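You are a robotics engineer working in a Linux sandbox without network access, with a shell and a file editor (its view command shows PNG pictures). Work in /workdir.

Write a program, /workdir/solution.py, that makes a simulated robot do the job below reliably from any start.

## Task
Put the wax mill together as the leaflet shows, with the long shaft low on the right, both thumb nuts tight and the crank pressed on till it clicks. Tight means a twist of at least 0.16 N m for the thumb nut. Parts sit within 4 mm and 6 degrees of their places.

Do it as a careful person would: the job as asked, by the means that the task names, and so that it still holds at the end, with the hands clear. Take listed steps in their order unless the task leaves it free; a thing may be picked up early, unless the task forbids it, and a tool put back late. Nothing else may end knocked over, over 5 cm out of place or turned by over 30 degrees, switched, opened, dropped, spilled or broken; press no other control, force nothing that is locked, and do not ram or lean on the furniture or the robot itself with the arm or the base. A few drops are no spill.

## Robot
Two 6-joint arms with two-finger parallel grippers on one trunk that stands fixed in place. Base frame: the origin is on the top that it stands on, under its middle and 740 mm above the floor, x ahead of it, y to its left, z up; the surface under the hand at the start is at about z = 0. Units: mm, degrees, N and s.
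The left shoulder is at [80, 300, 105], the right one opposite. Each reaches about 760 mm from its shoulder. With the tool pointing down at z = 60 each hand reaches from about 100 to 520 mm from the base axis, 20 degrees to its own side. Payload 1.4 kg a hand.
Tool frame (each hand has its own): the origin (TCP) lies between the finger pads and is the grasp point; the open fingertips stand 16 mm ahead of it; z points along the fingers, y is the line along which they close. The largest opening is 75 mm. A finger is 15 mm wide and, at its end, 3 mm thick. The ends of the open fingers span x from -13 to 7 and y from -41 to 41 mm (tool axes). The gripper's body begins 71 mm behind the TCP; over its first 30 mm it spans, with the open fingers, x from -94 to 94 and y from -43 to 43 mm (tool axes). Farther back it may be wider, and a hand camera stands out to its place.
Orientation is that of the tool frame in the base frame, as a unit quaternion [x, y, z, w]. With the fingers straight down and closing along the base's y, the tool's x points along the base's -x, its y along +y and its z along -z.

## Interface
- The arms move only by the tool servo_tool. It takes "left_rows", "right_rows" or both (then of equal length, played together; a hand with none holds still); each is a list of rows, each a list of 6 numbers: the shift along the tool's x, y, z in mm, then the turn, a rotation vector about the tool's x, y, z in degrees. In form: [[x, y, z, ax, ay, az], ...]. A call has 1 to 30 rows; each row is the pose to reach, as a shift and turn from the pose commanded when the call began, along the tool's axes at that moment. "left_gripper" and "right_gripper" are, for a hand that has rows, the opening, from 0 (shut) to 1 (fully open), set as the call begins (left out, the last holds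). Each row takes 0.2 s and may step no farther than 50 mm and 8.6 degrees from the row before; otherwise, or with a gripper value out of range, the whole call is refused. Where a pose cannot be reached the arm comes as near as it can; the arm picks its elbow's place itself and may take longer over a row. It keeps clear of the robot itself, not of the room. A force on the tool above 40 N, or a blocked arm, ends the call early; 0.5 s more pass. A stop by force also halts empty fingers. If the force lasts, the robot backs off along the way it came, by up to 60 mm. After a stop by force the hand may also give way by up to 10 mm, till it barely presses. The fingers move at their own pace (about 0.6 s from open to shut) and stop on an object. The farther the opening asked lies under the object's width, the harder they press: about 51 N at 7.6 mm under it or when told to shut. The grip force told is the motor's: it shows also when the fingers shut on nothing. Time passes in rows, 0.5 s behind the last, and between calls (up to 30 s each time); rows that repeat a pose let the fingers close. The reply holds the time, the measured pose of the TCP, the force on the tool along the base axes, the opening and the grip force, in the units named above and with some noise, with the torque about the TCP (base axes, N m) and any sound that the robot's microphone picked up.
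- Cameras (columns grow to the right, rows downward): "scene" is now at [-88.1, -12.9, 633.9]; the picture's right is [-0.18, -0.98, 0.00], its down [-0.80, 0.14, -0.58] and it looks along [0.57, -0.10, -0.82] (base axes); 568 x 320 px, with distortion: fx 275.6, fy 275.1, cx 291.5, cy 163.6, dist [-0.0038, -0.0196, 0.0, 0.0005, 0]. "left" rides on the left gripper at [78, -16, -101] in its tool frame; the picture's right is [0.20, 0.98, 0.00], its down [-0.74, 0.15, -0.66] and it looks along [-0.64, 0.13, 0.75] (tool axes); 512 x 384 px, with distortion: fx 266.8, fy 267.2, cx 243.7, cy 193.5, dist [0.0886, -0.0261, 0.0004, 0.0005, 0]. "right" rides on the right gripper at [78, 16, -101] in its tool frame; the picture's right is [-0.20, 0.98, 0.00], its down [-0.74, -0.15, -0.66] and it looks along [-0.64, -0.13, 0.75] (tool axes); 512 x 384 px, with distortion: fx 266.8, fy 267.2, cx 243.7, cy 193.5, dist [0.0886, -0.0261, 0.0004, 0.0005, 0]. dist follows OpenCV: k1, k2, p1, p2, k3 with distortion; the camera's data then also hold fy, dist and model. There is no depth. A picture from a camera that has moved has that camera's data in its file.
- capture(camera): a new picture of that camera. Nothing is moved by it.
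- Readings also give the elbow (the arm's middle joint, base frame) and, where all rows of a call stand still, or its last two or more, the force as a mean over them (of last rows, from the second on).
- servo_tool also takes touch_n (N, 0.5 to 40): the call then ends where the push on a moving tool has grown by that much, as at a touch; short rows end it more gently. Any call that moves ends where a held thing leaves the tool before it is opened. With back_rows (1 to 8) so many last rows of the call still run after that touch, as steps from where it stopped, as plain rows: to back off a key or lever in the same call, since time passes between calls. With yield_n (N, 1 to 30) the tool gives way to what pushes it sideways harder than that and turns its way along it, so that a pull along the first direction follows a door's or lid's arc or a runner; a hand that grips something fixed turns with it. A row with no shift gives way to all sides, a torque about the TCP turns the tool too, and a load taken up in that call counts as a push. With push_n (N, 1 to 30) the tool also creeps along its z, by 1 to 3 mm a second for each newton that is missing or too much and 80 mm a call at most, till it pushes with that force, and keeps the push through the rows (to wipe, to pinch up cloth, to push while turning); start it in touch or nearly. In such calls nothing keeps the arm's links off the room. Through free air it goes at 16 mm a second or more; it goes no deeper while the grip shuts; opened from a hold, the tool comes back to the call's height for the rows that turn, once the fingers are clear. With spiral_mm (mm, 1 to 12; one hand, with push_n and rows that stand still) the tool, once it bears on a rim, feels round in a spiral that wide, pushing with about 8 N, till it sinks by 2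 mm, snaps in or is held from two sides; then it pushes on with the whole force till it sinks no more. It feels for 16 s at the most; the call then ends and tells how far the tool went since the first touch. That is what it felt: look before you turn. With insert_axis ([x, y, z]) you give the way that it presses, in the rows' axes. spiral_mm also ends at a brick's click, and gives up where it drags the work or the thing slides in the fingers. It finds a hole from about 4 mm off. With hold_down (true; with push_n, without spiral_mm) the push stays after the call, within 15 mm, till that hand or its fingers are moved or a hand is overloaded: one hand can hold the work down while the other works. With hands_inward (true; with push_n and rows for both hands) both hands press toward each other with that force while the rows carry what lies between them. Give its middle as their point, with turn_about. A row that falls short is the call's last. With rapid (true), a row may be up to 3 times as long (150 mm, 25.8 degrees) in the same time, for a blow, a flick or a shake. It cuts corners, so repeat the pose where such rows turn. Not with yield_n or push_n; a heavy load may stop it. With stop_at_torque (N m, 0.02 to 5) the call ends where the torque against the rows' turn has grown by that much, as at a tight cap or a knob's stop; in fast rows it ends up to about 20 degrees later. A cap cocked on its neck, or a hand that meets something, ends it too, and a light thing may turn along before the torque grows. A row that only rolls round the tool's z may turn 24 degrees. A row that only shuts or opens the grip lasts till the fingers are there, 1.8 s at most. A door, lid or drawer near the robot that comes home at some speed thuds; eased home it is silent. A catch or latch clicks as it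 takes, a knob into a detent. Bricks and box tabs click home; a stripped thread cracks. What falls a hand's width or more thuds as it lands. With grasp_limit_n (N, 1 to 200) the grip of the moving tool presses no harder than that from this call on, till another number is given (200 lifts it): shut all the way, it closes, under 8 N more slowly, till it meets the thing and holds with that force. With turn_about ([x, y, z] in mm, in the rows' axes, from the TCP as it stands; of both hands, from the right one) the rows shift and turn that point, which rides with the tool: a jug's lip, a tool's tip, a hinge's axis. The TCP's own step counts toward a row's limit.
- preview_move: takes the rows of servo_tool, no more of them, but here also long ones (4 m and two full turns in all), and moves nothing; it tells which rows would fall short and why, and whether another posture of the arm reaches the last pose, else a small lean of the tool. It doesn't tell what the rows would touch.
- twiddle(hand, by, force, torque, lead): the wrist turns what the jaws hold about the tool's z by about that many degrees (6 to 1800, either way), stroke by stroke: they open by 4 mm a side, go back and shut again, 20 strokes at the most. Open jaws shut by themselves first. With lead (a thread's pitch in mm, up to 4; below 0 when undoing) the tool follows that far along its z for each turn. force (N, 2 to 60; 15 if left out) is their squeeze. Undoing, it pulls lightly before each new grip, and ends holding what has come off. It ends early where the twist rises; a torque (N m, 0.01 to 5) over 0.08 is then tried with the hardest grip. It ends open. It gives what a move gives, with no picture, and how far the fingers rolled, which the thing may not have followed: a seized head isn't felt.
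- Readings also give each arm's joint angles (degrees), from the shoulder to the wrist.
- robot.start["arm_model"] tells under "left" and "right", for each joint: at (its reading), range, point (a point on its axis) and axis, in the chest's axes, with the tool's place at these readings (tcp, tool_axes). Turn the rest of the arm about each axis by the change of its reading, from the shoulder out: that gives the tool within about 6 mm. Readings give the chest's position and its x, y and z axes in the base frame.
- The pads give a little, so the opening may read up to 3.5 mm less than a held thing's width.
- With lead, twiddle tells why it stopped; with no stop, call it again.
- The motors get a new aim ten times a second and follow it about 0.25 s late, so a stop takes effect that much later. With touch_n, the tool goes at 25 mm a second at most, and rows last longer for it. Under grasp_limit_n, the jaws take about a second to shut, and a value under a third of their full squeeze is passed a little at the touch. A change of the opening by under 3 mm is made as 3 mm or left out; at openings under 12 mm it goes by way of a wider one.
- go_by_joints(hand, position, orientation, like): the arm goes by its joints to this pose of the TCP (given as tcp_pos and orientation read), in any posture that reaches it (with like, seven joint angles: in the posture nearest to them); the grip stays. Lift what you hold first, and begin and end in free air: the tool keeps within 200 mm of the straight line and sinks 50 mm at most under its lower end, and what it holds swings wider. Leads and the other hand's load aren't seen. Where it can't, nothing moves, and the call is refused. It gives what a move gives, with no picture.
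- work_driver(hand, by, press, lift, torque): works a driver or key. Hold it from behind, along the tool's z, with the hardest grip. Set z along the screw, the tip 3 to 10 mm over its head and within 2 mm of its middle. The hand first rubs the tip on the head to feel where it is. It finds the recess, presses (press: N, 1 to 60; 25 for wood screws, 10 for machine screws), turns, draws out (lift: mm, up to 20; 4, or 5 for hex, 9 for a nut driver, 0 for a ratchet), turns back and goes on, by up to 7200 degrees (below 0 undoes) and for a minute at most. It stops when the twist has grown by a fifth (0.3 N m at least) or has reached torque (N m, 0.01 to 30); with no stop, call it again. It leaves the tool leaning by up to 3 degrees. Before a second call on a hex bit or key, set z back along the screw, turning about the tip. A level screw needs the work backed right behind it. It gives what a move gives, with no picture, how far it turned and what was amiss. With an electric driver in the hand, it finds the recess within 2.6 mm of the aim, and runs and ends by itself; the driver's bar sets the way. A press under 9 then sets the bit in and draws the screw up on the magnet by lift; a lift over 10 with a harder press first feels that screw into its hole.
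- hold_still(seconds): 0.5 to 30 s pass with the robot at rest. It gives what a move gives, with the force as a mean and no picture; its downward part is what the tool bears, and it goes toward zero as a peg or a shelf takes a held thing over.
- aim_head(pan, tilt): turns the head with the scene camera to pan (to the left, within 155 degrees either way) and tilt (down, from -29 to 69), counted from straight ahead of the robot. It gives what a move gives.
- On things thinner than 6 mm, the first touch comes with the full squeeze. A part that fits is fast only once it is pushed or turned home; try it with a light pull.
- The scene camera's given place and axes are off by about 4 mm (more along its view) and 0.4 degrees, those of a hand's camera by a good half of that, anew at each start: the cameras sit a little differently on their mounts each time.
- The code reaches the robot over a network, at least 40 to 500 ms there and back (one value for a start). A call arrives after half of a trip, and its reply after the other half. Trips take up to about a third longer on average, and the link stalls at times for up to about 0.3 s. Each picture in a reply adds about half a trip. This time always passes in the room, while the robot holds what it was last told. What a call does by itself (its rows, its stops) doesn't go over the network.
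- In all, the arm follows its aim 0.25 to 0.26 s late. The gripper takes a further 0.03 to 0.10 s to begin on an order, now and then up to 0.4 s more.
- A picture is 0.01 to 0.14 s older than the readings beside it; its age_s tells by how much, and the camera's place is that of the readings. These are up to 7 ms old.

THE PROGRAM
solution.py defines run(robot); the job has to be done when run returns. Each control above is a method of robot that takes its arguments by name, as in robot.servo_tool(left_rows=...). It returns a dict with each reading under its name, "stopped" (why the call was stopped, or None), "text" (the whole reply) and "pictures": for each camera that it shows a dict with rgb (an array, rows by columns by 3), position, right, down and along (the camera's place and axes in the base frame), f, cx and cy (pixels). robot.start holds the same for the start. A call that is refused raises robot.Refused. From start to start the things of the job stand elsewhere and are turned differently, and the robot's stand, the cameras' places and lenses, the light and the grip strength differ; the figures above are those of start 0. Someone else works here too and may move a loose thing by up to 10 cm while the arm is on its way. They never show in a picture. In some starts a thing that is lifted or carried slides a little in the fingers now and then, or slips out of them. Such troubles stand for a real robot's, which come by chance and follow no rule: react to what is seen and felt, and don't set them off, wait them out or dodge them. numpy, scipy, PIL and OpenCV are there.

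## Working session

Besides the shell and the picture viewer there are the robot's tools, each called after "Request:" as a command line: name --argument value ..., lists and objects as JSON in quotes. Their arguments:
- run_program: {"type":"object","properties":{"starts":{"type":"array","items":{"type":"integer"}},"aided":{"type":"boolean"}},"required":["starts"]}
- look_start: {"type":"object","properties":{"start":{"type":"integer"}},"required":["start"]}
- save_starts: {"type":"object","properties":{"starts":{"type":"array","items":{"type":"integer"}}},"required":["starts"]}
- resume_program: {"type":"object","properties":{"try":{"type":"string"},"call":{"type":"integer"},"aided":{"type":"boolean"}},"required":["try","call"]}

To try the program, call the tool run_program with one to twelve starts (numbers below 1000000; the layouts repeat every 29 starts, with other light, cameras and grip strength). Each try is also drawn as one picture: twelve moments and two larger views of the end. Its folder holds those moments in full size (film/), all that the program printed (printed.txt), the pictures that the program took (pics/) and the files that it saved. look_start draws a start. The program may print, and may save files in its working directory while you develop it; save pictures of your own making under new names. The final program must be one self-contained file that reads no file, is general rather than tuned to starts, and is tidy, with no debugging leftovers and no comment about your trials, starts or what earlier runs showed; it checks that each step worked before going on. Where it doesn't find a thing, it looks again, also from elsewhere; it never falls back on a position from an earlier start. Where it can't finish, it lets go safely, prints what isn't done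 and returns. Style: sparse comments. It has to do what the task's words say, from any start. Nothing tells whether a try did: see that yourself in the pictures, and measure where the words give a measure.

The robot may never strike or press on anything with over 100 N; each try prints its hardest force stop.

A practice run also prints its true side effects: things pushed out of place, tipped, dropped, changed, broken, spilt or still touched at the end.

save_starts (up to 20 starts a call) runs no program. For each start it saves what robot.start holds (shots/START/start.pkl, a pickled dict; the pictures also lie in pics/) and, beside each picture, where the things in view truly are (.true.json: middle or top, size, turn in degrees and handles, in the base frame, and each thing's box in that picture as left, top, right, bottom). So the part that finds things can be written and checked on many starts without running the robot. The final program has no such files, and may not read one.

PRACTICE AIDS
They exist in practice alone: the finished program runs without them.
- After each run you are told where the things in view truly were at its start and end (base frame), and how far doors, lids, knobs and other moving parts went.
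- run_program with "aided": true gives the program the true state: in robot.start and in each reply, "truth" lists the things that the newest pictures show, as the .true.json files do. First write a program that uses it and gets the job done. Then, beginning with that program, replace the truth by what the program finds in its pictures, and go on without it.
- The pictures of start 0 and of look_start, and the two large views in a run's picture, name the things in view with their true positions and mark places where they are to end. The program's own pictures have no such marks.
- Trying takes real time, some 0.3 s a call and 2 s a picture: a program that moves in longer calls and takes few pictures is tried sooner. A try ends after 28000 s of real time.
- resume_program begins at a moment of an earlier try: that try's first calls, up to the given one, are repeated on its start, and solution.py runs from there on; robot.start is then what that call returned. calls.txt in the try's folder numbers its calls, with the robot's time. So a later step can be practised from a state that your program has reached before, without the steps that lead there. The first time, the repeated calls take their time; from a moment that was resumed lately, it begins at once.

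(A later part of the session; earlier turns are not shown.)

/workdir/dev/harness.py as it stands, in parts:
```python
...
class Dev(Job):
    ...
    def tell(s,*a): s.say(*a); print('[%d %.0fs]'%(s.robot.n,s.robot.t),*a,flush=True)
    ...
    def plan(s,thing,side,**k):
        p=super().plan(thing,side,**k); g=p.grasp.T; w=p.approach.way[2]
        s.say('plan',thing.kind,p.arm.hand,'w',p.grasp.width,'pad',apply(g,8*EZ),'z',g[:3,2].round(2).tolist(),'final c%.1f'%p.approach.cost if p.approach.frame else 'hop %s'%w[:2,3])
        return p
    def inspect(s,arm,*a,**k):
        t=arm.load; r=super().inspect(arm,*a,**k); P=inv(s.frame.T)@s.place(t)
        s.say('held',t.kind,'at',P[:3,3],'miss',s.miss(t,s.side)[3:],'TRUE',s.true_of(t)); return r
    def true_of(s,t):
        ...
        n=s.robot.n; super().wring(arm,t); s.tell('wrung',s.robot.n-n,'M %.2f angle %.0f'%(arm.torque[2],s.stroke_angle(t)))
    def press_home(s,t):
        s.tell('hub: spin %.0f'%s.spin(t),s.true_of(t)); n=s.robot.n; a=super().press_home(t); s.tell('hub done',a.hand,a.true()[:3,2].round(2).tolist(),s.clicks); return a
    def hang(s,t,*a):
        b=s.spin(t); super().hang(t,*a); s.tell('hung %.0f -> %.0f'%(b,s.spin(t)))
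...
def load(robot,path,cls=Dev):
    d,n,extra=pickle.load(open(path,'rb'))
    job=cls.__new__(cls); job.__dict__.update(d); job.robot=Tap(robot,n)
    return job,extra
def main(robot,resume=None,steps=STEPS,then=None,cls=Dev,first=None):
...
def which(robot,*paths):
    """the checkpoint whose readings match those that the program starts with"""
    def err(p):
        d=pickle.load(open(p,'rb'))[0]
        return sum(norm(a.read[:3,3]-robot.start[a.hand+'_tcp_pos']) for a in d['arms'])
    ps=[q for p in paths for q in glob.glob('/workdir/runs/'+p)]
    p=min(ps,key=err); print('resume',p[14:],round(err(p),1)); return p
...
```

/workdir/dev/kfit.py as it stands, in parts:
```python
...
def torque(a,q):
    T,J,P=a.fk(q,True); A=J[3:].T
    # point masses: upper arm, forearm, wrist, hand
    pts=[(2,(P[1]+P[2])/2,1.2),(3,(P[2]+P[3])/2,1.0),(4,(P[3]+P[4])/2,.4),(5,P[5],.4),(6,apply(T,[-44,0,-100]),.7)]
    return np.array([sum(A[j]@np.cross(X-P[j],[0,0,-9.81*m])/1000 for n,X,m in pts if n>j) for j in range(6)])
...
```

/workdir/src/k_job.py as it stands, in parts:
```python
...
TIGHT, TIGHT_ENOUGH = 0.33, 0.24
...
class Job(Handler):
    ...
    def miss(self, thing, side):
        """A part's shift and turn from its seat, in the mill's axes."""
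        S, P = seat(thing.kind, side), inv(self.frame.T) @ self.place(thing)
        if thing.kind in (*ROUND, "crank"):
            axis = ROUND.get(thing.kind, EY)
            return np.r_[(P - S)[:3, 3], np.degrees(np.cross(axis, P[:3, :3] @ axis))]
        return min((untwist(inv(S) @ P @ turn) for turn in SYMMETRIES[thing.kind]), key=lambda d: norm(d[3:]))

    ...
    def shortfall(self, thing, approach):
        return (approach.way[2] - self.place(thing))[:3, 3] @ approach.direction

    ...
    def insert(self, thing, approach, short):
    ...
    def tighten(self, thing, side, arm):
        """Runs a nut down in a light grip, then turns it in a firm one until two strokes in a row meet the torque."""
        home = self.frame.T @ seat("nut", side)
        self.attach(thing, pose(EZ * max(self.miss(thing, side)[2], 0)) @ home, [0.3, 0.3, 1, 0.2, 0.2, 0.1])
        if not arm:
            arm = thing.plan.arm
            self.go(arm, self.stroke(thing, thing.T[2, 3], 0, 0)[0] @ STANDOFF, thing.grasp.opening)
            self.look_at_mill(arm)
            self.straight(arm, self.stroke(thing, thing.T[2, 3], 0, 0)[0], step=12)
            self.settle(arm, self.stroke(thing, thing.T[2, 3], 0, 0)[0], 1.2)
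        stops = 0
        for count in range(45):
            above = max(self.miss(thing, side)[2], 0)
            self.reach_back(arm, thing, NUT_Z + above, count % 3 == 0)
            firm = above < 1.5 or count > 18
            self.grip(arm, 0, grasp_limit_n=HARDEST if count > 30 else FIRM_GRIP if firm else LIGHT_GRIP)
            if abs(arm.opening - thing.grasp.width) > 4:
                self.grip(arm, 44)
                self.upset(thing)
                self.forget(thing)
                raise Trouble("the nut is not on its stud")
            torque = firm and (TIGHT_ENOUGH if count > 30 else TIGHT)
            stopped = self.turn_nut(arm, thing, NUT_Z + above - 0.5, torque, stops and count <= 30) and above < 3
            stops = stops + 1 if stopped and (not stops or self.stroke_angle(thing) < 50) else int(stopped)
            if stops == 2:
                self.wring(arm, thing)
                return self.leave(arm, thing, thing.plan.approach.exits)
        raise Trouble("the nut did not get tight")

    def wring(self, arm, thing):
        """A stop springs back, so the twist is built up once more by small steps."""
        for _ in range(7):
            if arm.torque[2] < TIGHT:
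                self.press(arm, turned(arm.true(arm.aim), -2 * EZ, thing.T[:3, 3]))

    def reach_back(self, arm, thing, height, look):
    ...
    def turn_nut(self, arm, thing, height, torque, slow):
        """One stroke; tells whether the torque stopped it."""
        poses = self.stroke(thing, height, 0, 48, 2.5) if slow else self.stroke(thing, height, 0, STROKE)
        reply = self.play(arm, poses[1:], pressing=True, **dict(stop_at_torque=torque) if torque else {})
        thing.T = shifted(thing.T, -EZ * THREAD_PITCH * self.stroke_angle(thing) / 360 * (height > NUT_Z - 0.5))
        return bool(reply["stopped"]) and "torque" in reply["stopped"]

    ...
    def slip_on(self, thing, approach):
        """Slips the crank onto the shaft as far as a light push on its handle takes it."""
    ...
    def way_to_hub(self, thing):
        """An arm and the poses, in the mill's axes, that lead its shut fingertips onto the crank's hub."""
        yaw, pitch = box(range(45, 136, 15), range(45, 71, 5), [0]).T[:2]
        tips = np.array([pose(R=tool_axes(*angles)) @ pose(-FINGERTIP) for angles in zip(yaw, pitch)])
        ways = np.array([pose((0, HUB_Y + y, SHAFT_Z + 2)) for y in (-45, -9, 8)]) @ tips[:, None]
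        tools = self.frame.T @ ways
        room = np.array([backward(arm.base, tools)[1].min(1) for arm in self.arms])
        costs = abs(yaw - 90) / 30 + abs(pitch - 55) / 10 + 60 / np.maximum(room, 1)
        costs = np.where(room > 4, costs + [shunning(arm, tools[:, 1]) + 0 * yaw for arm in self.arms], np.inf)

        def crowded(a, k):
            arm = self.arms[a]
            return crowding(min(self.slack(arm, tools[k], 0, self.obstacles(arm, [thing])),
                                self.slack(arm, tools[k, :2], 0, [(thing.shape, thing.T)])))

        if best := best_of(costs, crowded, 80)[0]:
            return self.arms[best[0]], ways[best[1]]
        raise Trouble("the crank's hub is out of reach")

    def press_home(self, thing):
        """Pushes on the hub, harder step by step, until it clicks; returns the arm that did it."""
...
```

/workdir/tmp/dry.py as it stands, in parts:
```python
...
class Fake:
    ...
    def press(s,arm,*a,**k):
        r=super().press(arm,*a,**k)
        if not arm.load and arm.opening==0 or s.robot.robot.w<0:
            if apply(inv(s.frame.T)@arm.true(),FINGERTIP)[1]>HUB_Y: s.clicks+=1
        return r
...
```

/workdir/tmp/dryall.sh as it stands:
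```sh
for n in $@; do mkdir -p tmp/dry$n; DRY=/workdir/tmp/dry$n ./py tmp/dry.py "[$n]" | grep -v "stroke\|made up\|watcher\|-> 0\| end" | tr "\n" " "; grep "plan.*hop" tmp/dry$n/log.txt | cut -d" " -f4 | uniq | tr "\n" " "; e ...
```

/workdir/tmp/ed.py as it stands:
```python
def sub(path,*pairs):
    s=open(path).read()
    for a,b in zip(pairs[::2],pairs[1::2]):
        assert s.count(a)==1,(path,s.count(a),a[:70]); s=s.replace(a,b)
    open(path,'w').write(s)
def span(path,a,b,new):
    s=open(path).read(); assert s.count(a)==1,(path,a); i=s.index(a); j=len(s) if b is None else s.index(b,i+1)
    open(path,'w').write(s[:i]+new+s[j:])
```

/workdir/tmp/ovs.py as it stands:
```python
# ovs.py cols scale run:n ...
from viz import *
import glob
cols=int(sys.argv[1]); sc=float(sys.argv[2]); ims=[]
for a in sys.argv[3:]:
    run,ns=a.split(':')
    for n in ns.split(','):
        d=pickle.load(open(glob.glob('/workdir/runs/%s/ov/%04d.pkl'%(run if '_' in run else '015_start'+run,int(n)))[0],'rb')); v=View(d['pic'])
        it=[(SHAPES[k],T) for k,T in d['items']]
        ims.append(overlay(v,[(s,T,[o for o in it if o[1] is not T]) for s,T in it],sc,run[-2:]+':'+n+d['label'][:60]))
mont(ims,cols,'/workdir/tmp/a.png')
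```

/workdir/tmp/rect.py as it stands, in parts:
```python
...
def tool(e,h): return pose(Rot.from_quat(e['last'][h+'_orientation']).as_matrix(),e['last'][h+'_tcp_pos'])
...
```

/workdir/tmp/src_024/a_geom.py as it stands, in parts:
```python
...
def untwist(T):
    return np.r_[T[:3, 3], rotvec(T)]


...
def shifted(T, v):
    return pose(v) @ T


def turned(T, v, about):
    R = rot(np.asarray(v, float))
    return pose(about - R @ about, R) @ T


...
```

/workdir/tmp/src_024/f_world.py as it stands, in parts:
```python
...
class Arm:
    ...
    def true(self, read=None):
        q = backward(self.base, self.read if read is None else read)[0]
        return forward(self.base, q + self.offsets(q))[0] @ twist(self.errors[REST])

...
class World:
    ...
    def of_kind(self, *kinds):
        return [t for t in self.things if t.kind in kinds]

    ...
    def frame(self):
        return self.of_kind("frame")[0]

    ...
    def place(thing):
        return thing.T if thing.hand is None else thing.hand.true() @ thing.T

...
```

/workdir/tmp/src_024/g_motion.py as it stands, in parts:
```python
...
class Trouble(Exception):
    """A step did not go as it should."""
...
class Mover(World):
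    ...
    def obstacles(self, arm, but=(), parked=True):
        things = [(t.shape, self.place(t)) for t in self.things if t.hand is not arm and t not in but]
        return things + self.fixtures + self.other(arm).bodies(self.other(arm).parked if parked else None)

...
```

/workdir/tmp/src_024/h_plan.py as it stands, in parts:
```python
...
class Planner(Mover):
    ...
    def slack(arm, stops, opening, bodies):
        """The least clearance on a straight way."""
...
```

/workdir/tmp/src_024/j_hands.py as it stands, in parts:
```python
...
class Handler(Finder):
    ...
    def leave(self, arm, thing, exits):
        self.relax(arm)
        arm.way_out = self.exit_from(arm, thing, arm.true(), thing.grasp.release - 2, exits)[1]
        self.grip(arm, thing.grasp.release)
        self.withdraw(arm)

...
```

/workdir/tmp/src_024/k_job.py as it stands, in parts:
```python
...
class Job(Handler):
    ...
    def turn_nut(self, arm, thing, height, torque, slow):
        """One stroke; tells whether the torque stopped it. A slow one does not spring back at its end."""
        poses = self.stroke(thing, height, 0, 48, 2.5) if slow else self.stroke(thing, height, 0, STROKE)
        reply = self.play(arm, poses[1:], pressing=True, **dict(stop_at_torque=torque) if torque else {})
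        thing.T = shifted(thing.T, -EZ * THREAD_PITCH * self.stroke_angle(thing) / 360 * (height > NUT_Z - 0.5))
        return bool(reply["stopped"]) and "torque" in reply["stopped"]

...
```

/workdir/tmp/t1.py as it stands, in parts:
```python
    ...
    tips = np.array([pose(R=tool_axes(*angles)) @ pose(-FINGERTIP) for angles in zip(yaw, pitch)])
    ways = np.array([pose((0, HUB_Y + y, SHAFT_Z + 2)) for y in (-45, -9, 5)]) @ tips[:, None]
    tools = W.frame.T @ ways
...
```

```bash
cd /workdir && cat tmp/ck.py; python3 tmp/ck.py 024_start32 024_start36 024_start64 024_start29 2>&1 | cut -c1-260 | head -40; cat src/e_arm.py
```

```text
import sys,re
for r in sys.argv[1:]:
    L=open(f'runs/{r}/log.txt').read().split('\n'); calls={int(l.split()[0]):l for l in open(f'runs/{r}/calls.log')}
    print(r); on=False; row=[]
    for l in L:
        if 'plan crank' in l and 'final' in l: plan=l
        if 'CHECKPOINT at_crank' in l: on=True; print(' ',plan); row=[]
        m=re.match(r'\[(\d+) .*held crank at \[(.*?)\] miss \[(.*?)\] TRUE \[(.*?)\]',l)
        if on and m:
            n=int(m.group(1)); c=next(calls[k] for k in range(n,0,-1) if 'servo' in calls[k])
            F=eval(re.search(r'F(\[.*?\])',c).group(1)); o=re.search(r' o([\d.]+) g(\d+)',c); p=eval(re.search(r'\| (\[.*?\])',c).group(1))
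            row.append('%.0f:%.0f%s%s'%(float(m.group(2).split()[1]),-F[1],'/o'+o.group(1) if float(o.group(1))>25.1 else '','*SNAP' if 'snap' in c else '*STOP' if 'stopped' in c else ''))
            last=(p,o.group(2),m.group(4))
            if len(row)==1: first=p
        if on and ('TROUBLE' in l or 'check crank' in l): on=False; print('   ',*row,'tcp moved',[round(a-b) for a,b in zip(last[0],first)],'g',last[1],last[2])
024_start32
  [566 1050s] plan crank right w 26 pad [ 57.8 -42.6   0.5] z [0.0, 0.71, -0.7] final c3.3
    -107:0 -101:2 -96:6 -96:3 -95:7 -94:10 -94:11 -94:15 -94:16 -94:17 -94:19/o25.2 -94:19/o25.6 -94:20/o25.6 -93:20/o25.9 -93:21/o25.9 -93:23/o25.9 -93:23/o25.9 -93:26/o26.3 -93:38/o26.3 -93:6/o25.6*STOP tcp moved [1, 18, -8] g 50   29. -130.   94.
  [669 1194s] plan crank right w 26 pad [ 57.8 -41.3   0.6] z [-0.0, 0.71, -0.7] final c4.3
    -106:0 -100:2 -96:7 -95:6 -95:8 -94:10 -94:13 -94:15 -94:17 -94:17/o25.2 -94:18/o25.2 -94:20/o25.6 -94:20/o25.6 -94:20/o25.6 -94:24/o25.9 -95:3/o25.2*STOP tcp moved [6, 13, -9] g 50   24. -134.  105.
  [762 1350s] plan crank right w 26 pad [ 57.8 -42.    0.2] z [0.01, 0.71, -0.7] final c3.3
    -106:1 -104:7 -94:5 -94:9 -94:11 -94:14 -94:15 -94:16 -94:18 -94:20/o25.2 -94:20/o25.2 -94:21/o25.6 -94:20/o25.6 -93:22/o25.9*SNAP -93:5/o25.2 tcp moved [1, 16, -6] g 50   29. -130.   93.
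024_start36
  [589 1117s] plan crank right w 26 pad [ 58.  -41.3  -1.4] z [0.0, 0.71, -0.71] final c4.0
    -107:2 -106:8 -106:8 -105:10 -105:9 -112:-0 -112:-1 -108:2 -105:5 -105:10 -104:11 -98:3 -97:5 -95:10 -95:11 -94:15 -95:16 -94:17/o25.4 -94:19/o25.7 -94:17/o25.7 -94:16/o26.0 -94:20/o26.2 -94:20/o26.3 -94:20/o26.5 -94:22/o26.6 -94:31/o26.6 -97:4/o25.3*STOP 
  [700 1254s] plan crank right w 26 pad [ 58.  -41.5  -1.5] z [-0.0, 0.76, -0.65] final c2.3
    -107:-0 -102:1 -95:3 -95:5 -95:8 -95:12 -94:15 -94:16 -94:20 -94:22/o25.3 -94:22/o25.5 -94:24/o25.9 -94:27/o25.9*SNAP -94:10/o25.7 tcp moved [-4, 18, -5] g 55   25. -130.   77.
024_start64
  [587 1310s] plan crank right w 26 pad [ 58.1 -41.4  -0.1] z [0.0, 0.71, -0.7] final c3.0
    -108:1 -104:1 -96:6 -96:4 -96:9 -95:11 -95:16 -94:21*SNAP -94:1 tcp moved [0, 16, -3] g 59   29. -130.   89.
024_start29
  [489 1111s] plan crank right w 26 pad [ 57.9 -42.4   0.7] z [0.01, 0.71, -0.7] final c3.3
    -107:1 -102:1 -96:5 -96:4 -95:8 -94:10 -94:11 -94:14 -94:15 -94:15/o25.2 -94:17/o25.5 -94:19/o25.8 -94:18/o25.8 -94:19/o26.1 -94:21/o26.1*SNAP -94:6/o25.5 tcp moved [2, 16, -8] g 51   28. -130.   93.
from d_vision import *


# ---------------------------------------------------------------- arm geometry

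UPPER_ARM, FOREARM, ELBOW_BEND, WRIST_LINK = 264.0, 252.3, 13.76, 74.1
SHOULDER = np.array([20.0, 105.0])
TCP_OFFSET = np.array([44.2, 0, 166.2])
JOINT_LOW, JOINT_HIGH = np.array([[-146, -88, 2, -88, -88, -118], [146, 118, 175, 88, 88, 118]])


def spins(axis, angles):
    """Poses turned about one of the axes by each of the angles."""
    a = np.radians(angles)
    i, j = (axis + 1) % 3, (axis + 2) % 3
    T = np.tile(np.eye(4), np.shape(a) + (1, 1))
    T[..., i, i] = T[..., j, j] = np.cos(a)
    T[..., j, i], T[..., i, j] = np.sin(a), -np.sin(a)
    return T


def forward(base, q):
    """The poses of upper arm, forearm, wrist and tool."""
    tilt = np.cumsum(q[..., 1:4], -1) - [0, ELBOW_BEND, 0]
    links = spins(2, q[..., :1]) @ spins(1, tilt)
    tool = links[..., 2, :, :] @ spins(0, q[..., 4]) @ spins(2, q[..., 5])
    pan = np.radians(q[..., 0])
    at = np.stack([base[0] + SHOULDER[0] * np.cos(pan), base[1] + SHOULDER[0] * np.sin(pan), SHOULDER[1] + 0 * pan], -1)
    for k, length in enumerate((UPPER_ARM, FOREARM, WRIST_LINK)):
        links[..., k, :3, 3] = at
        at = at + length * links[..., k, :3, 2]
    tool[..., :3, 3] = at + tool[..., :3, :3] @ TCP_OFFSET
    return tool, links


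def backward(base, T):
    """Joint angles of tool poses, and the room in degrees that is left to the nearest limit."""
    x, y, z = np.moveaxis(T[..., :3, 3] - T[..., :3, :3] @ TCP_OFFSET - [*base, 0], -1, 0)
    pan = np.arctan2(y, x)
    c, s = np.cos(pan)[..., None], np.sin(pan)[..., None]
    out, across = c * T[..., 0, :3] + s * T[..., 1, :3], c * T[..., 1, :3] - s * T[..., 0, :3]
    tilt = np.arctan2(out[..., 2], T[..., 2, 2]) % (2 * np.pi)
    radius = np.hypot(x, y)
    r, z = radius - WRIST_LINK * np.sin(tilt) - SHOULDER[0], z - WRIST_LINK * np.cos(tilt) - SHOULDER[1]
    cosine = (r * r + z * z - UPPER_ARM ** 2 - FOREARM ** 2) / (2 * UPPER_ARM * FOREARM)
    bend = np.arccos(np.clip(cosine, -1, 1))
    lift = np.arctan2(r, z) - np.arctan2(FOREARM * np.sin(bend), UPPER_ARM + FOREARM * np.cos(bend))
    q = np.degrees(np.stack([pan, lift, bend, tilt - lift - bend, -np.arcsin(np.clip(across[..., 2], -1, 1)),
                             np.arctan2(across[..., 0], across[..., 1])], -1))
    q += np.array([0, 0, ELBOW_BEND, -ELBOW_BEND, 0, 0])
    room = np.minimum(q - JOINT_LOW, JOINT_HIGH - q).min(-1)
    unusual = np.minimum(np.minimum(np.degrees(bend) - 20, (radius - 60) / 3), 76 - np.abs(q[..., 4]))
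    return q, np.minimum(room, unusual)
```

```bash
cd /workdir && cat > tmp/e.py <<'E'
from ed import *
sub('src/k_job.py','''for y in (-45, -9, 8)]) @ tips[:, None]''','''for y in (-45, -9, 5)]) @ tips[:, None]''')
sub('src/k_job.py','''self.obstacles(arm, [thing])),
                                self.slack(arm, tools[k, :2]''','''self.obstacles(arm, [thing, *self.of_kind("long")])),
                                self.slack(arm, tools[k, :2]''')
sub('src/k_job.py','''box(range(45, 136, 15), range(45, 71, 5), [0])''','''box(range(45, 121, 15), range(40, 71, 5), [0])''')
E
cat tmp/ed.py; ./py tmp/e.py && bash tmp/dryall.sh 0 1 2>&1 | tail -20; for r in 32 36 64; do ./py -c "
import os; os.environ['DRY']='1'
from harness import *
print(pickle.load(open('/workdir/runs/024_start$r/ck_at_crank1.pkl','rb'))[1])"; done; ls runs | tail -14
```

```text
def sub(path,*pairs):
    s=open(path).read()
    for a,b in zip(pairs[::2],pairs[1::2]):
        assert s.count(a)==1,(path,s.count(a),a[:70]); s=s.replace(a,b)
    open(path,'w').write(s)
def span(path,a,b,new):
    s=open(path).read(); assert s.count(a)==1,(path,a); i=s.index(a); j=len(s) if b is None else s.index(b,i+1)
    open(path,'w').write(s[:i]+new+s[j:])
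start 0 [329 437s] hub: spin 100  [337 450s] hub done right [0.41, 0.71, -0.57] 2 23 s 
start 1 [365 493s] hub: spin 100  [373 506s] hub done right [0.41, 0.71, -0.57] 2 40 s trough nut crank 
778
716
600
023_start45
023_start8
024_start29
024_start31
024_start32
024_start33
024_start34
024_start36
024_start38
024_start41
024_start47
024_start48
024_start64
024_start77
```

```bash
cd /workdir && tail -5 tmp/dry0/log.txt; cat > solution.py <<'E'
import sys; sys.path[:0]=['/workdir/dev']
from harness import *
def first(job,ex):
    job.side=1
    job.slip_on(ex['thing'],ex['approach'])
    job.tell('slipped on',job.clicks,job.true_of(ex['thing']))
    job.hang(ex['thing'],1,ex['thing'].plan.arm)
def run(robot): main(robot,resume=which(robot,'024_*/ck_at_crank1.pkl'),first=first)
E
echo $(( $(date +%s) + 6000 )) > tmp/stop_at
```

```text
[337 450s] hub done right [0.41, 0.71, -0.57] 2
[338 450s] wind right spin 100 18 z [0.18, 0.71, -0.68] [0.0, 0.71, -0.71]
[347 463s] hung 100 -> 0
[347 463s] miss crank [ 0. -0.  0.  0.  0.  0.]
[348 467s] end 15:36 15:36 cpu 24
```

Request:
resume_program --try "024_start36" --call 716 --aided true

```text
start 36: the program ran to its end; ended at 1316 s after 32 calls; force stops 1, the hardest at 46 N; side effects: none; picture: runs/025_start36/film.png
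truly, at the start (base frame, mm): copper trough middle [471.0, 348.0, 23.0], turned -3.0 degrees; long shaft roller middle [268.0, 325.0, 30.0], turned 90.0 degrees; short shaft roller middle [358.0, 340.0, 30.0], turned -90.0 degrees; bearing block middle [459.0, -8.0, 15.0], turned 73.0 degrees; bearing block middle [384.0, -283.0, 15.0], turned 91.0 degrees; bridge plate middle [490.0, -188.0, 14.0], turned -84.0 degrees; feed board middle [554.0, 130.0, 6.0], turned -21.0 degrees; thumb nut middle [299.0, -267.0, 9.0], turned -166.0 degrees; mill crank middle [259.0, -162.0, 13.0], turned 23.0 degrees; leaflet middle [658.0, -254.0, 133.0], turned -89.0 degrees
truly, at the end (base frame, mm): copper trough middle [347.0, 51.0, 35.0], turned -90.0 degrees; long shaft roller middle [348.0, 36.0, 90.0], turned 180.0 degrees; short shaft roller middle [348.0, 51.0, 134.0], turned -180.0 degrees; bearing block middle [348.0, -21.0, 157.0], turned 90.0 degrees; bridge plate middle [348.0, 51.0, 186.0], turned -90.0 degrees; feed board middle [280.0, 50.0, 108.0], turned -90.0 degrees; thumb nut middle [372.0, 121.0, 189.0], turned -138.0 degrees; thumb nut middle [324.0, -21.0, 189.0], turned 164.0 degrees; mill crank middle [340.0, -82.0, 49.0], turned 147.0 degrees; leaflet middle [658.0, -254.0, 133.0], turned -89.0 degrees
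resume 024_start36/ck_at_crank1.pkl 0.4
[743 1307s] slipped on 0 [  -8. -132.   49.] yaw 147.0 tilt 111 err [30.8 -0.6 30.6]
TROUBLE the crank has left its place ['first', 'hang', 'hang', 'expect']
[748 1316s] end 15:40 16:51 cpu 26
```

```bash
cd /workdir && ls runs/025_start36 && cat runs/025_start36/log.txt | cut -c1-220 | tail -40 && cut -c1-260 runs/025_start36/calls.log | grep -v capture | tail -20
```

```text
calls.log
calls.txt
film
film.png
log.txt
ov
pics
printed.txt
solution.py
    724 r frame sh0.55 len1398 d[-0.2  0.6  0.3  0.1  0.   0.1] sd[0.5 0.6 0.3 0.3 0.1 0.3]
    724 r bridge sh0.59 len157 d[-0.1 -0.   0.   0.1  0.2  0.3] sd[0.4 0.4 0.3 0.3 0.1 0.2]
    725 l frame sh0.72 len720 d[ 0.1 -0.1  0.1  0.  -0.  -0. ] sd[0.2 0.2 0.2 0.1 0.1 0.1]
    725 track crank [True, True] r:65/65/65 l:65/65/65 moved [-0.   0.1 -0.  -0.   0.   0. ]
[725 1285s] held crank at [ -1.6 -95.1  90.5] miss [-0.3  0.  -0.1] TRUE [  26. -132.   80.] yaw -1.0 tilt 90 err [-3.3 -1.1  0.7]
    727 r frame sh0.54 len1446 d[-0.   0.3  0.   0.  -0.1  0.1] sd[0.5 0.6 0.3 0.3 0.1 0.3]
    727 r bridge sh0.61 len157 d[-0.2 -0.  -0.1  0.1 -0.   0. ] sd[0.4 0.4 0.3 0.3 0.1 0.2]
    728 l frame sh0.73 len714 d[ 0.1 -0.   0.1  0.   0.  -0. ] sd[0.2 0.2 0.2 0.1 0.1 0.1]
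    728 track crank [True, True] r:63/63/64 l:62/62/62 moved [-0. -0.  0. -0.  0.  0.]
[728 1288s] held crank at [ -1.7 -95.1  90.6] miss [-0.2  0.   0. ] TRUE [  26. -132.   80.] yaw 0.0 tilt 90 err [-3.4 -1.   0.7]
    730 r frame sh0.55 len1398 d[-0.4  0.8  0.2  0.  -0.   0. ] sd[0.5 0.6 0.3 0.3 0.1 0.3]
    730 r bridge sh0.62 len162 d[-0.1  0.1 -0.2  0.  -0.1 -0.1] sd[0.4 0.4 0.3 0.3 0.1 0.2]
    731 l frame sh0.71 len708 d[ 0.1 -0.   0.1 -0.  -0.  -0. ] sd[0.2 0.2 0.2 0.1 0.1 0.1]
    731 track crank [True, True] r:64/64/64 l:62/61/60 moved [-0.2 -0.3  0.3  0.3  0.   0.2]
[731 1292s] held crank at [ -1.2 -94.6  90.2] miss [-0.2  0.   0.3] TRUE [  27. -132.   79.] yaw 0.0 tilt 90 err [-3.8 -0.5  1.1]
    733 r frame sh0.53 len1380 d[-0.3  0.7  0.2 -0.   0.   0.1] sd[0.5 0.6 0.3 0.3 0.1 0.3]
    733 r bridge sh0.61 len163 d[-0.1  0.2 -0.3 -0.  -0.1 -0.2] sd[0.4 0.4 0.3 0.3 0.1 0.2]
    734 l frame sh0.72 len708 d[ 0.  -0.   0.1 -0.  -0.  -0. ] sd[0.2 0.2 0.2 0.1 0.1 0.1]
    734 track crank [True, True] r:62/64/64 l:63/64/64 moved [-0.2 -0.5  0.4  0.3  0.2  0.3]
[734 1295s] held crank at [ -1.2 -94.6  90.2] miss [-0.1  0.   0.5] TRUE [  26. -132.   79.] yaw 0.0 tilt 90 err [-2.8 -0.3  0.7]
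    736 r frame sh0.56 len1446 d[-0.3  0.5  0.  -0.   0.   0.1] sd[0.5 0.6 0.3 0.3 0.1 0.3]
    736 r bridge sh0.59 len169 d[-0.1  0.2 -0.4 -0.  -0.2 -0.2] sd[0.4 0.4 0.3 0.3 0.1 0.2]
    737 l frame sh0.73 len708 d[ 0.  -0.1  0.1 -0.   0.  -0. ] sd[0.2 0.2 0.2 0.1 0.1 0.1]
    737 track crank [True, True] r:61/62/62 l:65/65/64 moved [-0.3 -0.7  0.7  0.4  0.3  0.4]
[737 1298s] held crank at [ -1.2 -94.6  90.2] miss [-0.1  0.   0.5] TRUE [  26. -131.   79.] yaw 0.0 tilt 90 err [-2.8 -1.3  0.5]
    739 r frame sh0.55 len1362 d[-0.1 -1.3  0.5 -0.   0.1  0.2] sd[0.5 0.6 0.3 0.3 0.1 0.3]
    739 r bridge sh0.59 len165 d[-0.   0.  -0.2 -0.  -0.2 -0.3] sd[0.4 0.4 0.3 0.3 0.1 0.2]
    740 l frame sh0.73 len684 d[ 0.1 -0.1  0.1  0.   0.  -0. ] sd[0.2 0.2 0.2 0.1 0.1 0.1]
    740 track crank [True, True] r:59/60/60 l:64/64/64 moved [-0.1 -0.2  0.2  0.1 -0.   0.2]
[740 1301s] held crank at [ -1.5 -94.9  90.4] miss [ 0.  -0.   0.4] TRUE [  26. -132.   79.] yaw 0.0 tilt 90 err [-3.2 -0.6  0.6]
[743 1307s] slipped on 0 [  -8. -132.   49.] yaw 147.0 tilt 111 err [30.8 -0.6 30.6]
    744 r frame sh0.43 len1068 d[ 0.2 -2.  -1.1 -0.3  0.2  0. ] sd[0.4 0.5 0.3 0.2 0.1 0.2]
    744 r bridge sh0.57 len124 d[-0.1 -0.2  0.1 -0.  -0.1 -0. ] sd[0.4 0.5 0.3 0.2 0.1 0.2]
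    745 l frame sh0.71 len696 d[ 0.1 -0.   0.1  0.  -0.  -0. ] sd[0.2 0.2 0.2 0.1 0.1 0.1]
    745 track crank [False, False] r:11/12 l:15/16 moved [ 0. -0.  0.  0.  0.  0.]
[745 1307s] check crank [False, False] [ 0.  -1.4 -0.   0.   0.  -0. ] TRUE [  -8. -132.   49.] yaw 147.0 tilt 111 err [32.  -0.9 30.2]
    748 r frame sh0.44 len549 d[-0.6  0.4 -0.1 -0.   0.   0.2] sd[0.4 0.8 0.6 0.2 0.2 0.2]
    748 track crank [False] r:13/17/17/13/23/23/18/10/7/11/22/20/15/16 moved [-0.  0.  0.  0.  0.  0.]
[748 1316s] check crank [False] [ 0.  -1.4  0.   0.   0.  -0. ] TRUE [  -8. -132.   49.] yaw 147.0 tilt 111 err [32.  -0.9 30.2]
[748 1316s] end 15:40 16:51 cpu 26
717 1277.5 servo_tool right_rows=4 | [404.0, -104.9, 79.7] F[2.8, 0.4, -0.3] M[0.0, 0.02, -0.01] o24.5 g55 
720 1281.8 servo_tool right_rows=3 | [404.2, -98.5, 81.1] F[-0.3, -0.3, -1.0] M[0.01, -0.03, 0.0] o24.5 g55 
723 1285.3 servo_tool right_rows=5 | [404.0, -91.8, 81.2] F[-1.4, -4.4, -0.8] M[0.21, 0.11, 0.37] o24.5 g55 
726 1288.5 servo_tool right_rows=2 | [404.0, -91.6, 81.0] F[-2.7, -4.4, 0.5] M[0.23, 0.06, 0.46] o24.5 g54 
729 1292.2 servo_tool right_rows=3 | [403.8, -90.3, 80.1] F[-2.4, -6.9, 1.6] M[0.3, 0.05, 0.46] o24.6 g55 
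732 1295.0 servo_tool right_rows=3 | [403.3, -89.3, 79.6] F[2.4, -11.3, 2.7] M[0.58, 0.24, 0.58] o24.6 g55 
735 1297.9 servo_tool right_rows=3 | [402.8, -88.4, 79.2] F[5.4, -14.5, 6.1] M[0.5, 0.47, 0.77] o24.8 g55 
738 1300.8 servo_tool right_rows=3 | [402.7, -90.2, 79.6] F[4.9, -5.3, 3.1] M[0.23, 0.19, 0.21] o24.8 g55 
741 1304.1 servo_tool right_rows=1 | [402.5, -90.7, 79.6] F[4.1, -1.6, 0.0] M[0.02, 0.16, 0.03] o24.8 g55 
742 1305.3 servo_tool right_rows=1 right_gripper=0.45 | [401.7, -90.0, 79.9] F[-0.8, -0.6, -0.9] M[-0.06, -0.06, 0.0] o34.6 g0 
743 1306.7 servo_tool right_rows=4 | [413.5, -127.6, 110.3] F[-3.4, -0.8, -1.0] M[-0.04, 0.02, -0.02] o34.6 g0 
746 1313.1 servo_tool left_rows=15 | [267.3, 358.8, 308.4] F[-0.4, -2.3, -1.7] M[0.0, -0.01, 0.06] o74.4 g0 
747 1315.7 servo_tool right_rows=10 right_gripper=1.0 | [388.0, -168.3, 110.4] F[1.9, 0.4, 0.7] M[-0.03, 0.02, -0.01] o74.7 g0 
```

View /workdir/runs/025_start36/film.png

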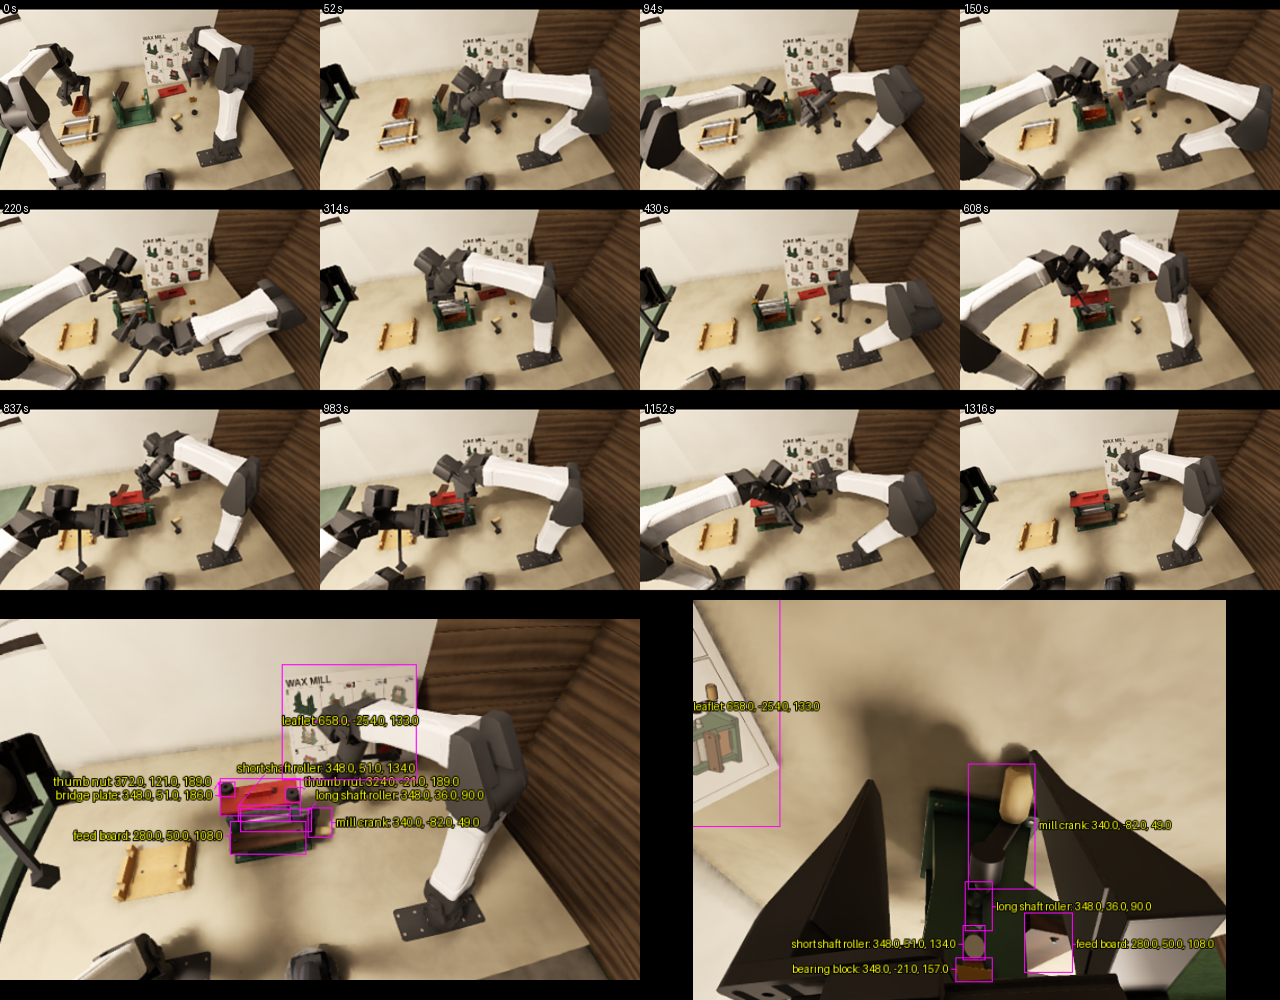

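```bash
cd /workdir && ./py tmp/ovs.py 2 1 025_start36:740,744,745,748; ls -la runs/025_start36/ --time-style=full-iso | head; uptime; ps aux --sort=-%cpu | head -4 | cut -c1-200
```

```text
total 1444
drwxr-xr-x  5 agent agent    4096 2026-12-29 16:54:07.811898010 +0000 .
drwxr-xr-x 78 agent agent    4096 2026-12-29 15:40:41.863746162 +0000 ..
-rw-r--r--  1 agent agent    2160 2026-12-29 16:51:33.471892691 +0000 calls.log
-rw-r--r--  1 agent agent   16278 1970-01-01 00:00:00.000000000 +0000 calls.txt
drwxr-xr-x  2 agent agent    4096 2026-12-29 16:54:07.791898010 +0000 film
-rw-r--r--  1 agent agent 1418506 1970-01-01 00:00:00.000000000 +0000 film.png
-rw-r--r--  1 agent agent    4918 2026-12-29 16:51:37.061522728 +0000 log.txt
drwxr-xr-x  2 agent agent    4096 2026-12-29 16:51:37.059845784 +0000 ov
drwxr-xr-x  2 agent agent    4096 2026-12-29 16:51:33.462351918 +0000 pics
 17:06:31 up 14:38,  0 users,  load average: 0.08, 0.11, 0.12
USER       PID %CPU %MEM    VSZ   RSS TTY      STAT START   TIME COMMAND
root         1  0.8  0.3  68588 14296 ?        S<Ll 02:27   7:40 /process_api --firecracker-init --addr 0.0.0.0:2024 --max-ws-buffer-size 32768 --block-local-connections --log-vsock-port 5002 --contro
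root      8807  0.0  0.0      0     0 ?        I    16:55   0:00 [kworker/1:2-events]
```

View /workdir/tmp/a.png

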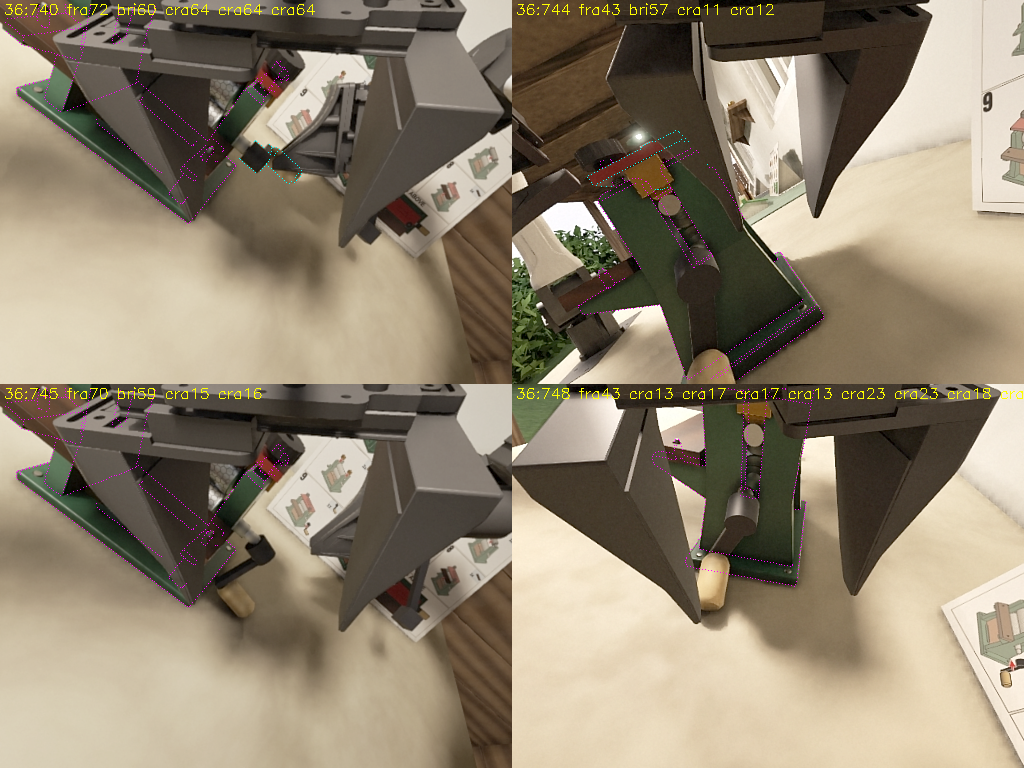

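```bash
cd /workdir && cp src/k_job.py tmp/k_job_hub.py && cp tmp/src_024/k_job.py src/k_job.py && cat > tmp/e.py <<'E'
from ed import *
sub('src/k_job.py','''            if stops == 2:
                return self.leave(arm, thing, thing.plan.approach.exits)
        raise Trouble("the nut did not get tight")
''','''            if stops == 2:
                self.wring(arm, thing)
                return self.leave(arm, thing, thing.plan.approach.exits)
        raise Trouble("the nut did not get tight")

    def wring(self, arm, thing):
        """A stop springs back, so the twist is built up once more by small steps."""
        for _ in range(7):
            if arm.torque[2] < TIGHT:
                self.press(arm, turned(arm.true(arm.aim), -2 * EZ, thing.T[:3, 3]))
''','''"""One stroke; tells whether the torque stopped it. A slow one does not spring back at its end."""''','''"""One stroke; tells whether the torque stopped it."""''')
span('dev/harness.py','    def press_home(s,t):','    def hang(s,t','')
E
./py tmp/e.py; sed -n '/def press_on/,/def spin/p' src/k_job.py
cat > dev/crankx.py <<'E'
from harness import *
def state(job,thing,tag=''):
    arm=thing.hand; P=inv(job.frame.T)@job.place(thing); tool=inv(job.frame.T)@arm.true()
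    g=thing.T@thing.grasp.T
    print(tag,'F',arm.force,'M',(arm.torque*10),'o%.1f'%arm.opening,'tcp',tool[:3,3],'hub',P[:3,3],'miss',job.miss(thing,1)[3:],'slip',untwist(g),'SNAP'*job.clicks)
def variant(lateral=0.0,gain=0.8,advance=4,offgain=0.5,frm=12,dither=0):
    def first(job,ex):
        thing,approach=ex['thing'],ex['approach']; job.side=1; arm=thing.hand; job.clicks=0
        job.insert(thing,approach,9); state(job,thing,'in')
        for k in range(18):
            P,goal,way=job.place(thing),approach.way[2],approach.direction
            off=(goal-P)[:3,3]-way*job.shortfall(thing,approach)
            turn=np.degrees(np.cross(P[:3,1],goal[:3,1])); push=-arm.force@way
            side=-P[:3,0]*lateral*(push>frm)
            aim=shifted(turned(arm.true(arm.aim),gain*turn,P[:3,3]),offgain*off*(push<8 or not lateral)+advance*way+side)
            rows=[turned(aim,s*dither*way,P[:3,3]) for s in (1,-1)] if dither and push>frm else []
            st=job.press(arm,aim,*rows,aim,step=5 if rows else 3)['stopped']; job.inspect(arm,True); state(job,thing,k)
            if job.clicks or st: break
        raise Trouble('end')
    return first
def go(robot,**k): main(robot,resume=which(robot,'024_*/ck_at_crank1.pkl'),first=variant(**k))
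E
cat > solution.py <<'E'
import sys; sys.path[:0]=['/workdir/dev']
from crankx import *
def run(robot): go(robot,lateral=3,frm=9)
E
echo $(( $(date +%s) + 9000 )) > tmp/stop_at
```

```text
    def press_on(self, thing, approach):
        """Slips the crank onto the shaft and pushes, keeping it straight, until it is heard to click."""
        arm, self.clicks = thing.hand, 0
        self.insert(thing, approach, 9)
        for _ in range(22):
            if self.clicks or self.nudge(thing, approach, 4):
                break
        self.relax(arm)
        if not self.clicks:
            raise Trouble("the crank did not click")
        self.inspect(arm, True)
        thing.placed = True
        self.let_go(thing, approach.exits)

    def spin(self, thing):
```

Request:
resume_program --try "024_start36" --call 716 --aided true

```text
start 36: the program ran to its end; ended at 1315 s after 36 calls; force stops 0; side effects: wm crank is still touched; picture: runs/026_start36/film.png
truly, at the start (base frame, mm): copper trough middle [471.0, 348.0, 23.0], turned -3.0 degrees; long shaft roller middle [268.0, 325.0, 30.0], turned 90.0 degrees; short shaft roller middle [358.0, 340.0, 30.0], turned -90.0 degrees; bearing block middle [459.0, -8.0, 15.0], turned 73.0 degrees; bearing block middle [384.0, -283.0, 15.0], turned 91.0 degrees; bridge plate middle [490.0, -188.0, 14.0], turned -84.0 degrees; feed board middle [554.0, 130.0, 6.0], turned -21.0 degrees; thumb nut middle [299.0, -267.0, 9.0], turned -166.0 degrees; mill crank middle [259.0, -162.0, 13.0], turned 23.0 degrees; leaflet middle [658.0, -254.0, 133.0], turned -89.0 degrees
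truly, at the end (base frame, mm): copper trough middle [347.0, 51.0, 35.0], turned -90.0 degrees; long shaft roller middle [348.0, 36.0, 90.0], turned 180.0 degrees; short shaft roller middle [348.0, 51.0, 134.0], turned 180.0 degrees; bearing block middle [348.0, -21.0, 157.0], turned 90.0 degrees; bridge plate middle [348.0, 51.0, 186.0], turned -90.0 degrees; feed board middle [280.0, 50.0, 108.0], turned -90.0 degrees; thumb nut middle [324.0, -21.0, 189.0], turned 164.0 degrees; mill crank middle [374.0, -80.0, 78.0], turned 0.0 degrees; leaflet middle [658.0, -254.0, 133.0], turned -89.0 degrees
resume 024_start36/ck_at_crank1.pkl 0.4
in F [-2.7 -3.8 -1. ] M [2.7 0.1 4.6] o24.5 tcp [  54.1 -142.4   74.2] hub [ -1.7 -94.9  90.5] miss [-0.2  0.   0.1] slip [-0.7  0.4 -1.4 -0.1 -0.2 -0. ] 
0 F [-6.1 -8.4  1.3] M [4.9 0.1 5.4] o24.5 tcp [  54.6 -141.8   74. ] hub [ -1.4 -94.7  90.6] miss [-0.1  0.   0.4] slip [-0.6  0.4 -1.5 -0.2 -0.3 -0.1] 
1 F [  6.7 -10.6   4.2] M [2.8 3.7 7.2] o24.6 tcp [  54.4 -141.5   72.9] hub [ -1.3 -94.6  90.3] miss [-0.2  0.   0.3] slip [-0.5  0.3 -1.7 -0.7 -0.6 -0.1] 
2 F [  8. -15.   4.] M [7.3 4.5 7.8] o24.8 tcp [  54.4 -141.    72.4] hub [ -1.1 -94.4  90. ] miss [-0.2  0.   0.3] slip [-0.3  0.2 -2.  -1.3 -0.8 -0.2] 
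3 F [  6.  -17.6   6.8] M [6.6 4.9 7.5] o24.9 tcp [  54.1 -140.8   72.1] hub [ -1.1 -94.4  90. ] miss [-0.4  0.   0.2] slip [-0.2  0.1 -2.4 -2.3 -1.5  0.2] 
4 F [  7.2 -19.5   7.5] M [5.7 4.7 7.4] o25.3 tcp [  53.6 -140.5   70.9] hub [ -1.  -94.2  89.4] miss [-0.7  0.   0.1] slip [-0.2 -0.3 -2.9 -3.8 -2.   1.1] 
5 F [  6.  -22.3   7.9] M [5.9 5.  8. ] o25.5 tcp [  53.2 -140.2   70.1] hub [ -1.  -94.2  89.7] miss [-0.2  0.   0.2] slip [-0.3 -0.4 -3.1 -4.8 -2.3  1.6] 
6 F [  8.1 -24.6   7.4] M [6.2 6.1 8.6] o25.9 tcp [  53.1 -139.7   69.2] hub [ -0.8 -94.   89.5] miss [-0.2  0.   0.2] slip [-0.3 -0.7 -3.4 -6.  -2.8  2.1] 
  ! 750 heard: snap
7 F [  7.8 -23.5   7.5] M [5.9 4.  7.8] o26.2 tcp [  52.6 -138.5   68.1] hub [ -0.8 -93.3  89.5] miss [-0.4  0.   0.3] slip [-0.3 -0.9 -4.  -7.6 -3.6  3. ] SNAP
TROUBLE end ['first']
[752 1315s] end 17:10 17:16 cpu 26
```

```bash
cd /workdir && sed -i 's/lateral=3,frm=9/lateral=8,frm=7,advance=7/' solution.py
```

```text
(no output)
```

Request:
resume_program --try "024_start36" --call 716 --aided true

```text
start 36: the program ran to its end; ended at 1305 s after 24 calls; force stops 0; side effects: wm crank is still touched; picture: runs/027_start36/film.png
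truly, at the start (base frame, mm): copper trough middle [471.0, 348.0, 23.0], turned -3.0 degrees; long shaft roller middle [268.0, 325.0, 30.0], turned 90.0 degrees; short shaft roller middle [358.0, 340.0, 30.0], turned -90.0 degrees; bearing block middle [459.0, -8.0, 15.0], turned 73.0 degrees; bearing block middle [384.0, -283.0, 15.0], turned 91.0 degrees; bridge plate middle [490.0, -188.0, 14.0], turned -84.0 degrees; feed board middle [554.0, 130.0, 6.0], turned -21.0 degrees; thumb nut middle [299.0, -267.0, 9.0], turned -166.0 degrees; mill crank middle [259.0, -162.0, 13.0], turned 23.0 degrees; leaflet middle [658.0, -254.0, 133.0], turned -89.0 degrees
truly, at the end (base frame, mm): copper trough middle [347.0, 51.0, 35.0], turned -90.0 degrees; long shaft roller middle [348.0, 36.0, 90.0], turned 180.0 degrees; short shaft roller middle [348.0, 51.0, 134.0], turned 180.0 degrees; bearing block middle [348.0, -21.0, 157.0], turned 90.0 degrees; bridge plate middle [348.0, 51.0, 186.0], turned -89.0 degrees; feed board middle [280.0, 50.0, 108.0], turned -90.0 degrees; thumb nut middle [324.0, -21.0, 189.0], turned 164.0 degrees; mill crank middle [374.0, -80.0, 79.0], turned 0.0 degrees; leaflet middle [658.0, -254.0, 133.0], turned -89.0 degrees
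resume 024_start36/ck_at_crank1.pkl 0.4
in F [ 3.6 -3.7  1.5] M [1.4 1.2 4.7] o24.5 tcp [  53.9 -142.5   74.1] hub [ -1.8 -94.8  90.5] miss [-0.1  0.  -0.2] slip [-0.8  0.4 -1.4 -0.1 -0.3 -0.1] 
0 F [  1.  -10.9   1.9] M [5.5 1.7 5.1] o24.6 tcp [  53.8 -142.2   73.7] hub [ -1.7 -94.7  90.4] miss [-0.4  0.  -0. ] slip [-0.6  0.3 -1.5 -0.6 -0.7 -0.2] 
1 F [  6.9 -16.9   7.2] M [6.3 4.6 6.5] o24.8 tcp [  53.6 -141.7   73.2] hub [ -1.4 -94.2  89.8] miss [-0.7  0.  -0.3] slip [-0.5  0.1 -2.  -1.7 -1.5  0.4] 
2 F [  8.8 -19.9   7.6] M [6.6 5.4 7.2] o25.1 tcp [  53.3 -141.2   72.6] hub [ -1.5 -94.2  89.6] miss [-1.   0.  -0.1] slip [-0.4 -0.2 -2.4 -3.6 -2.4  1.6] 
  ! 738 heard: snap
3 F [  9.9 -24.3   7.1] M [5.8 5.8 7.7] o25.4 tcp [  53.3 -139.7   71.1] hub [ -1.2 -93.6  89.8] miss [-0.7  0.   0.2] slip [-0.4 -0.5 -3.1 -5.9 -3.5  3.3] SNAP
TROUBLE end ['first']
[740 1305s] end 17:21 17:26 cpu 20
```

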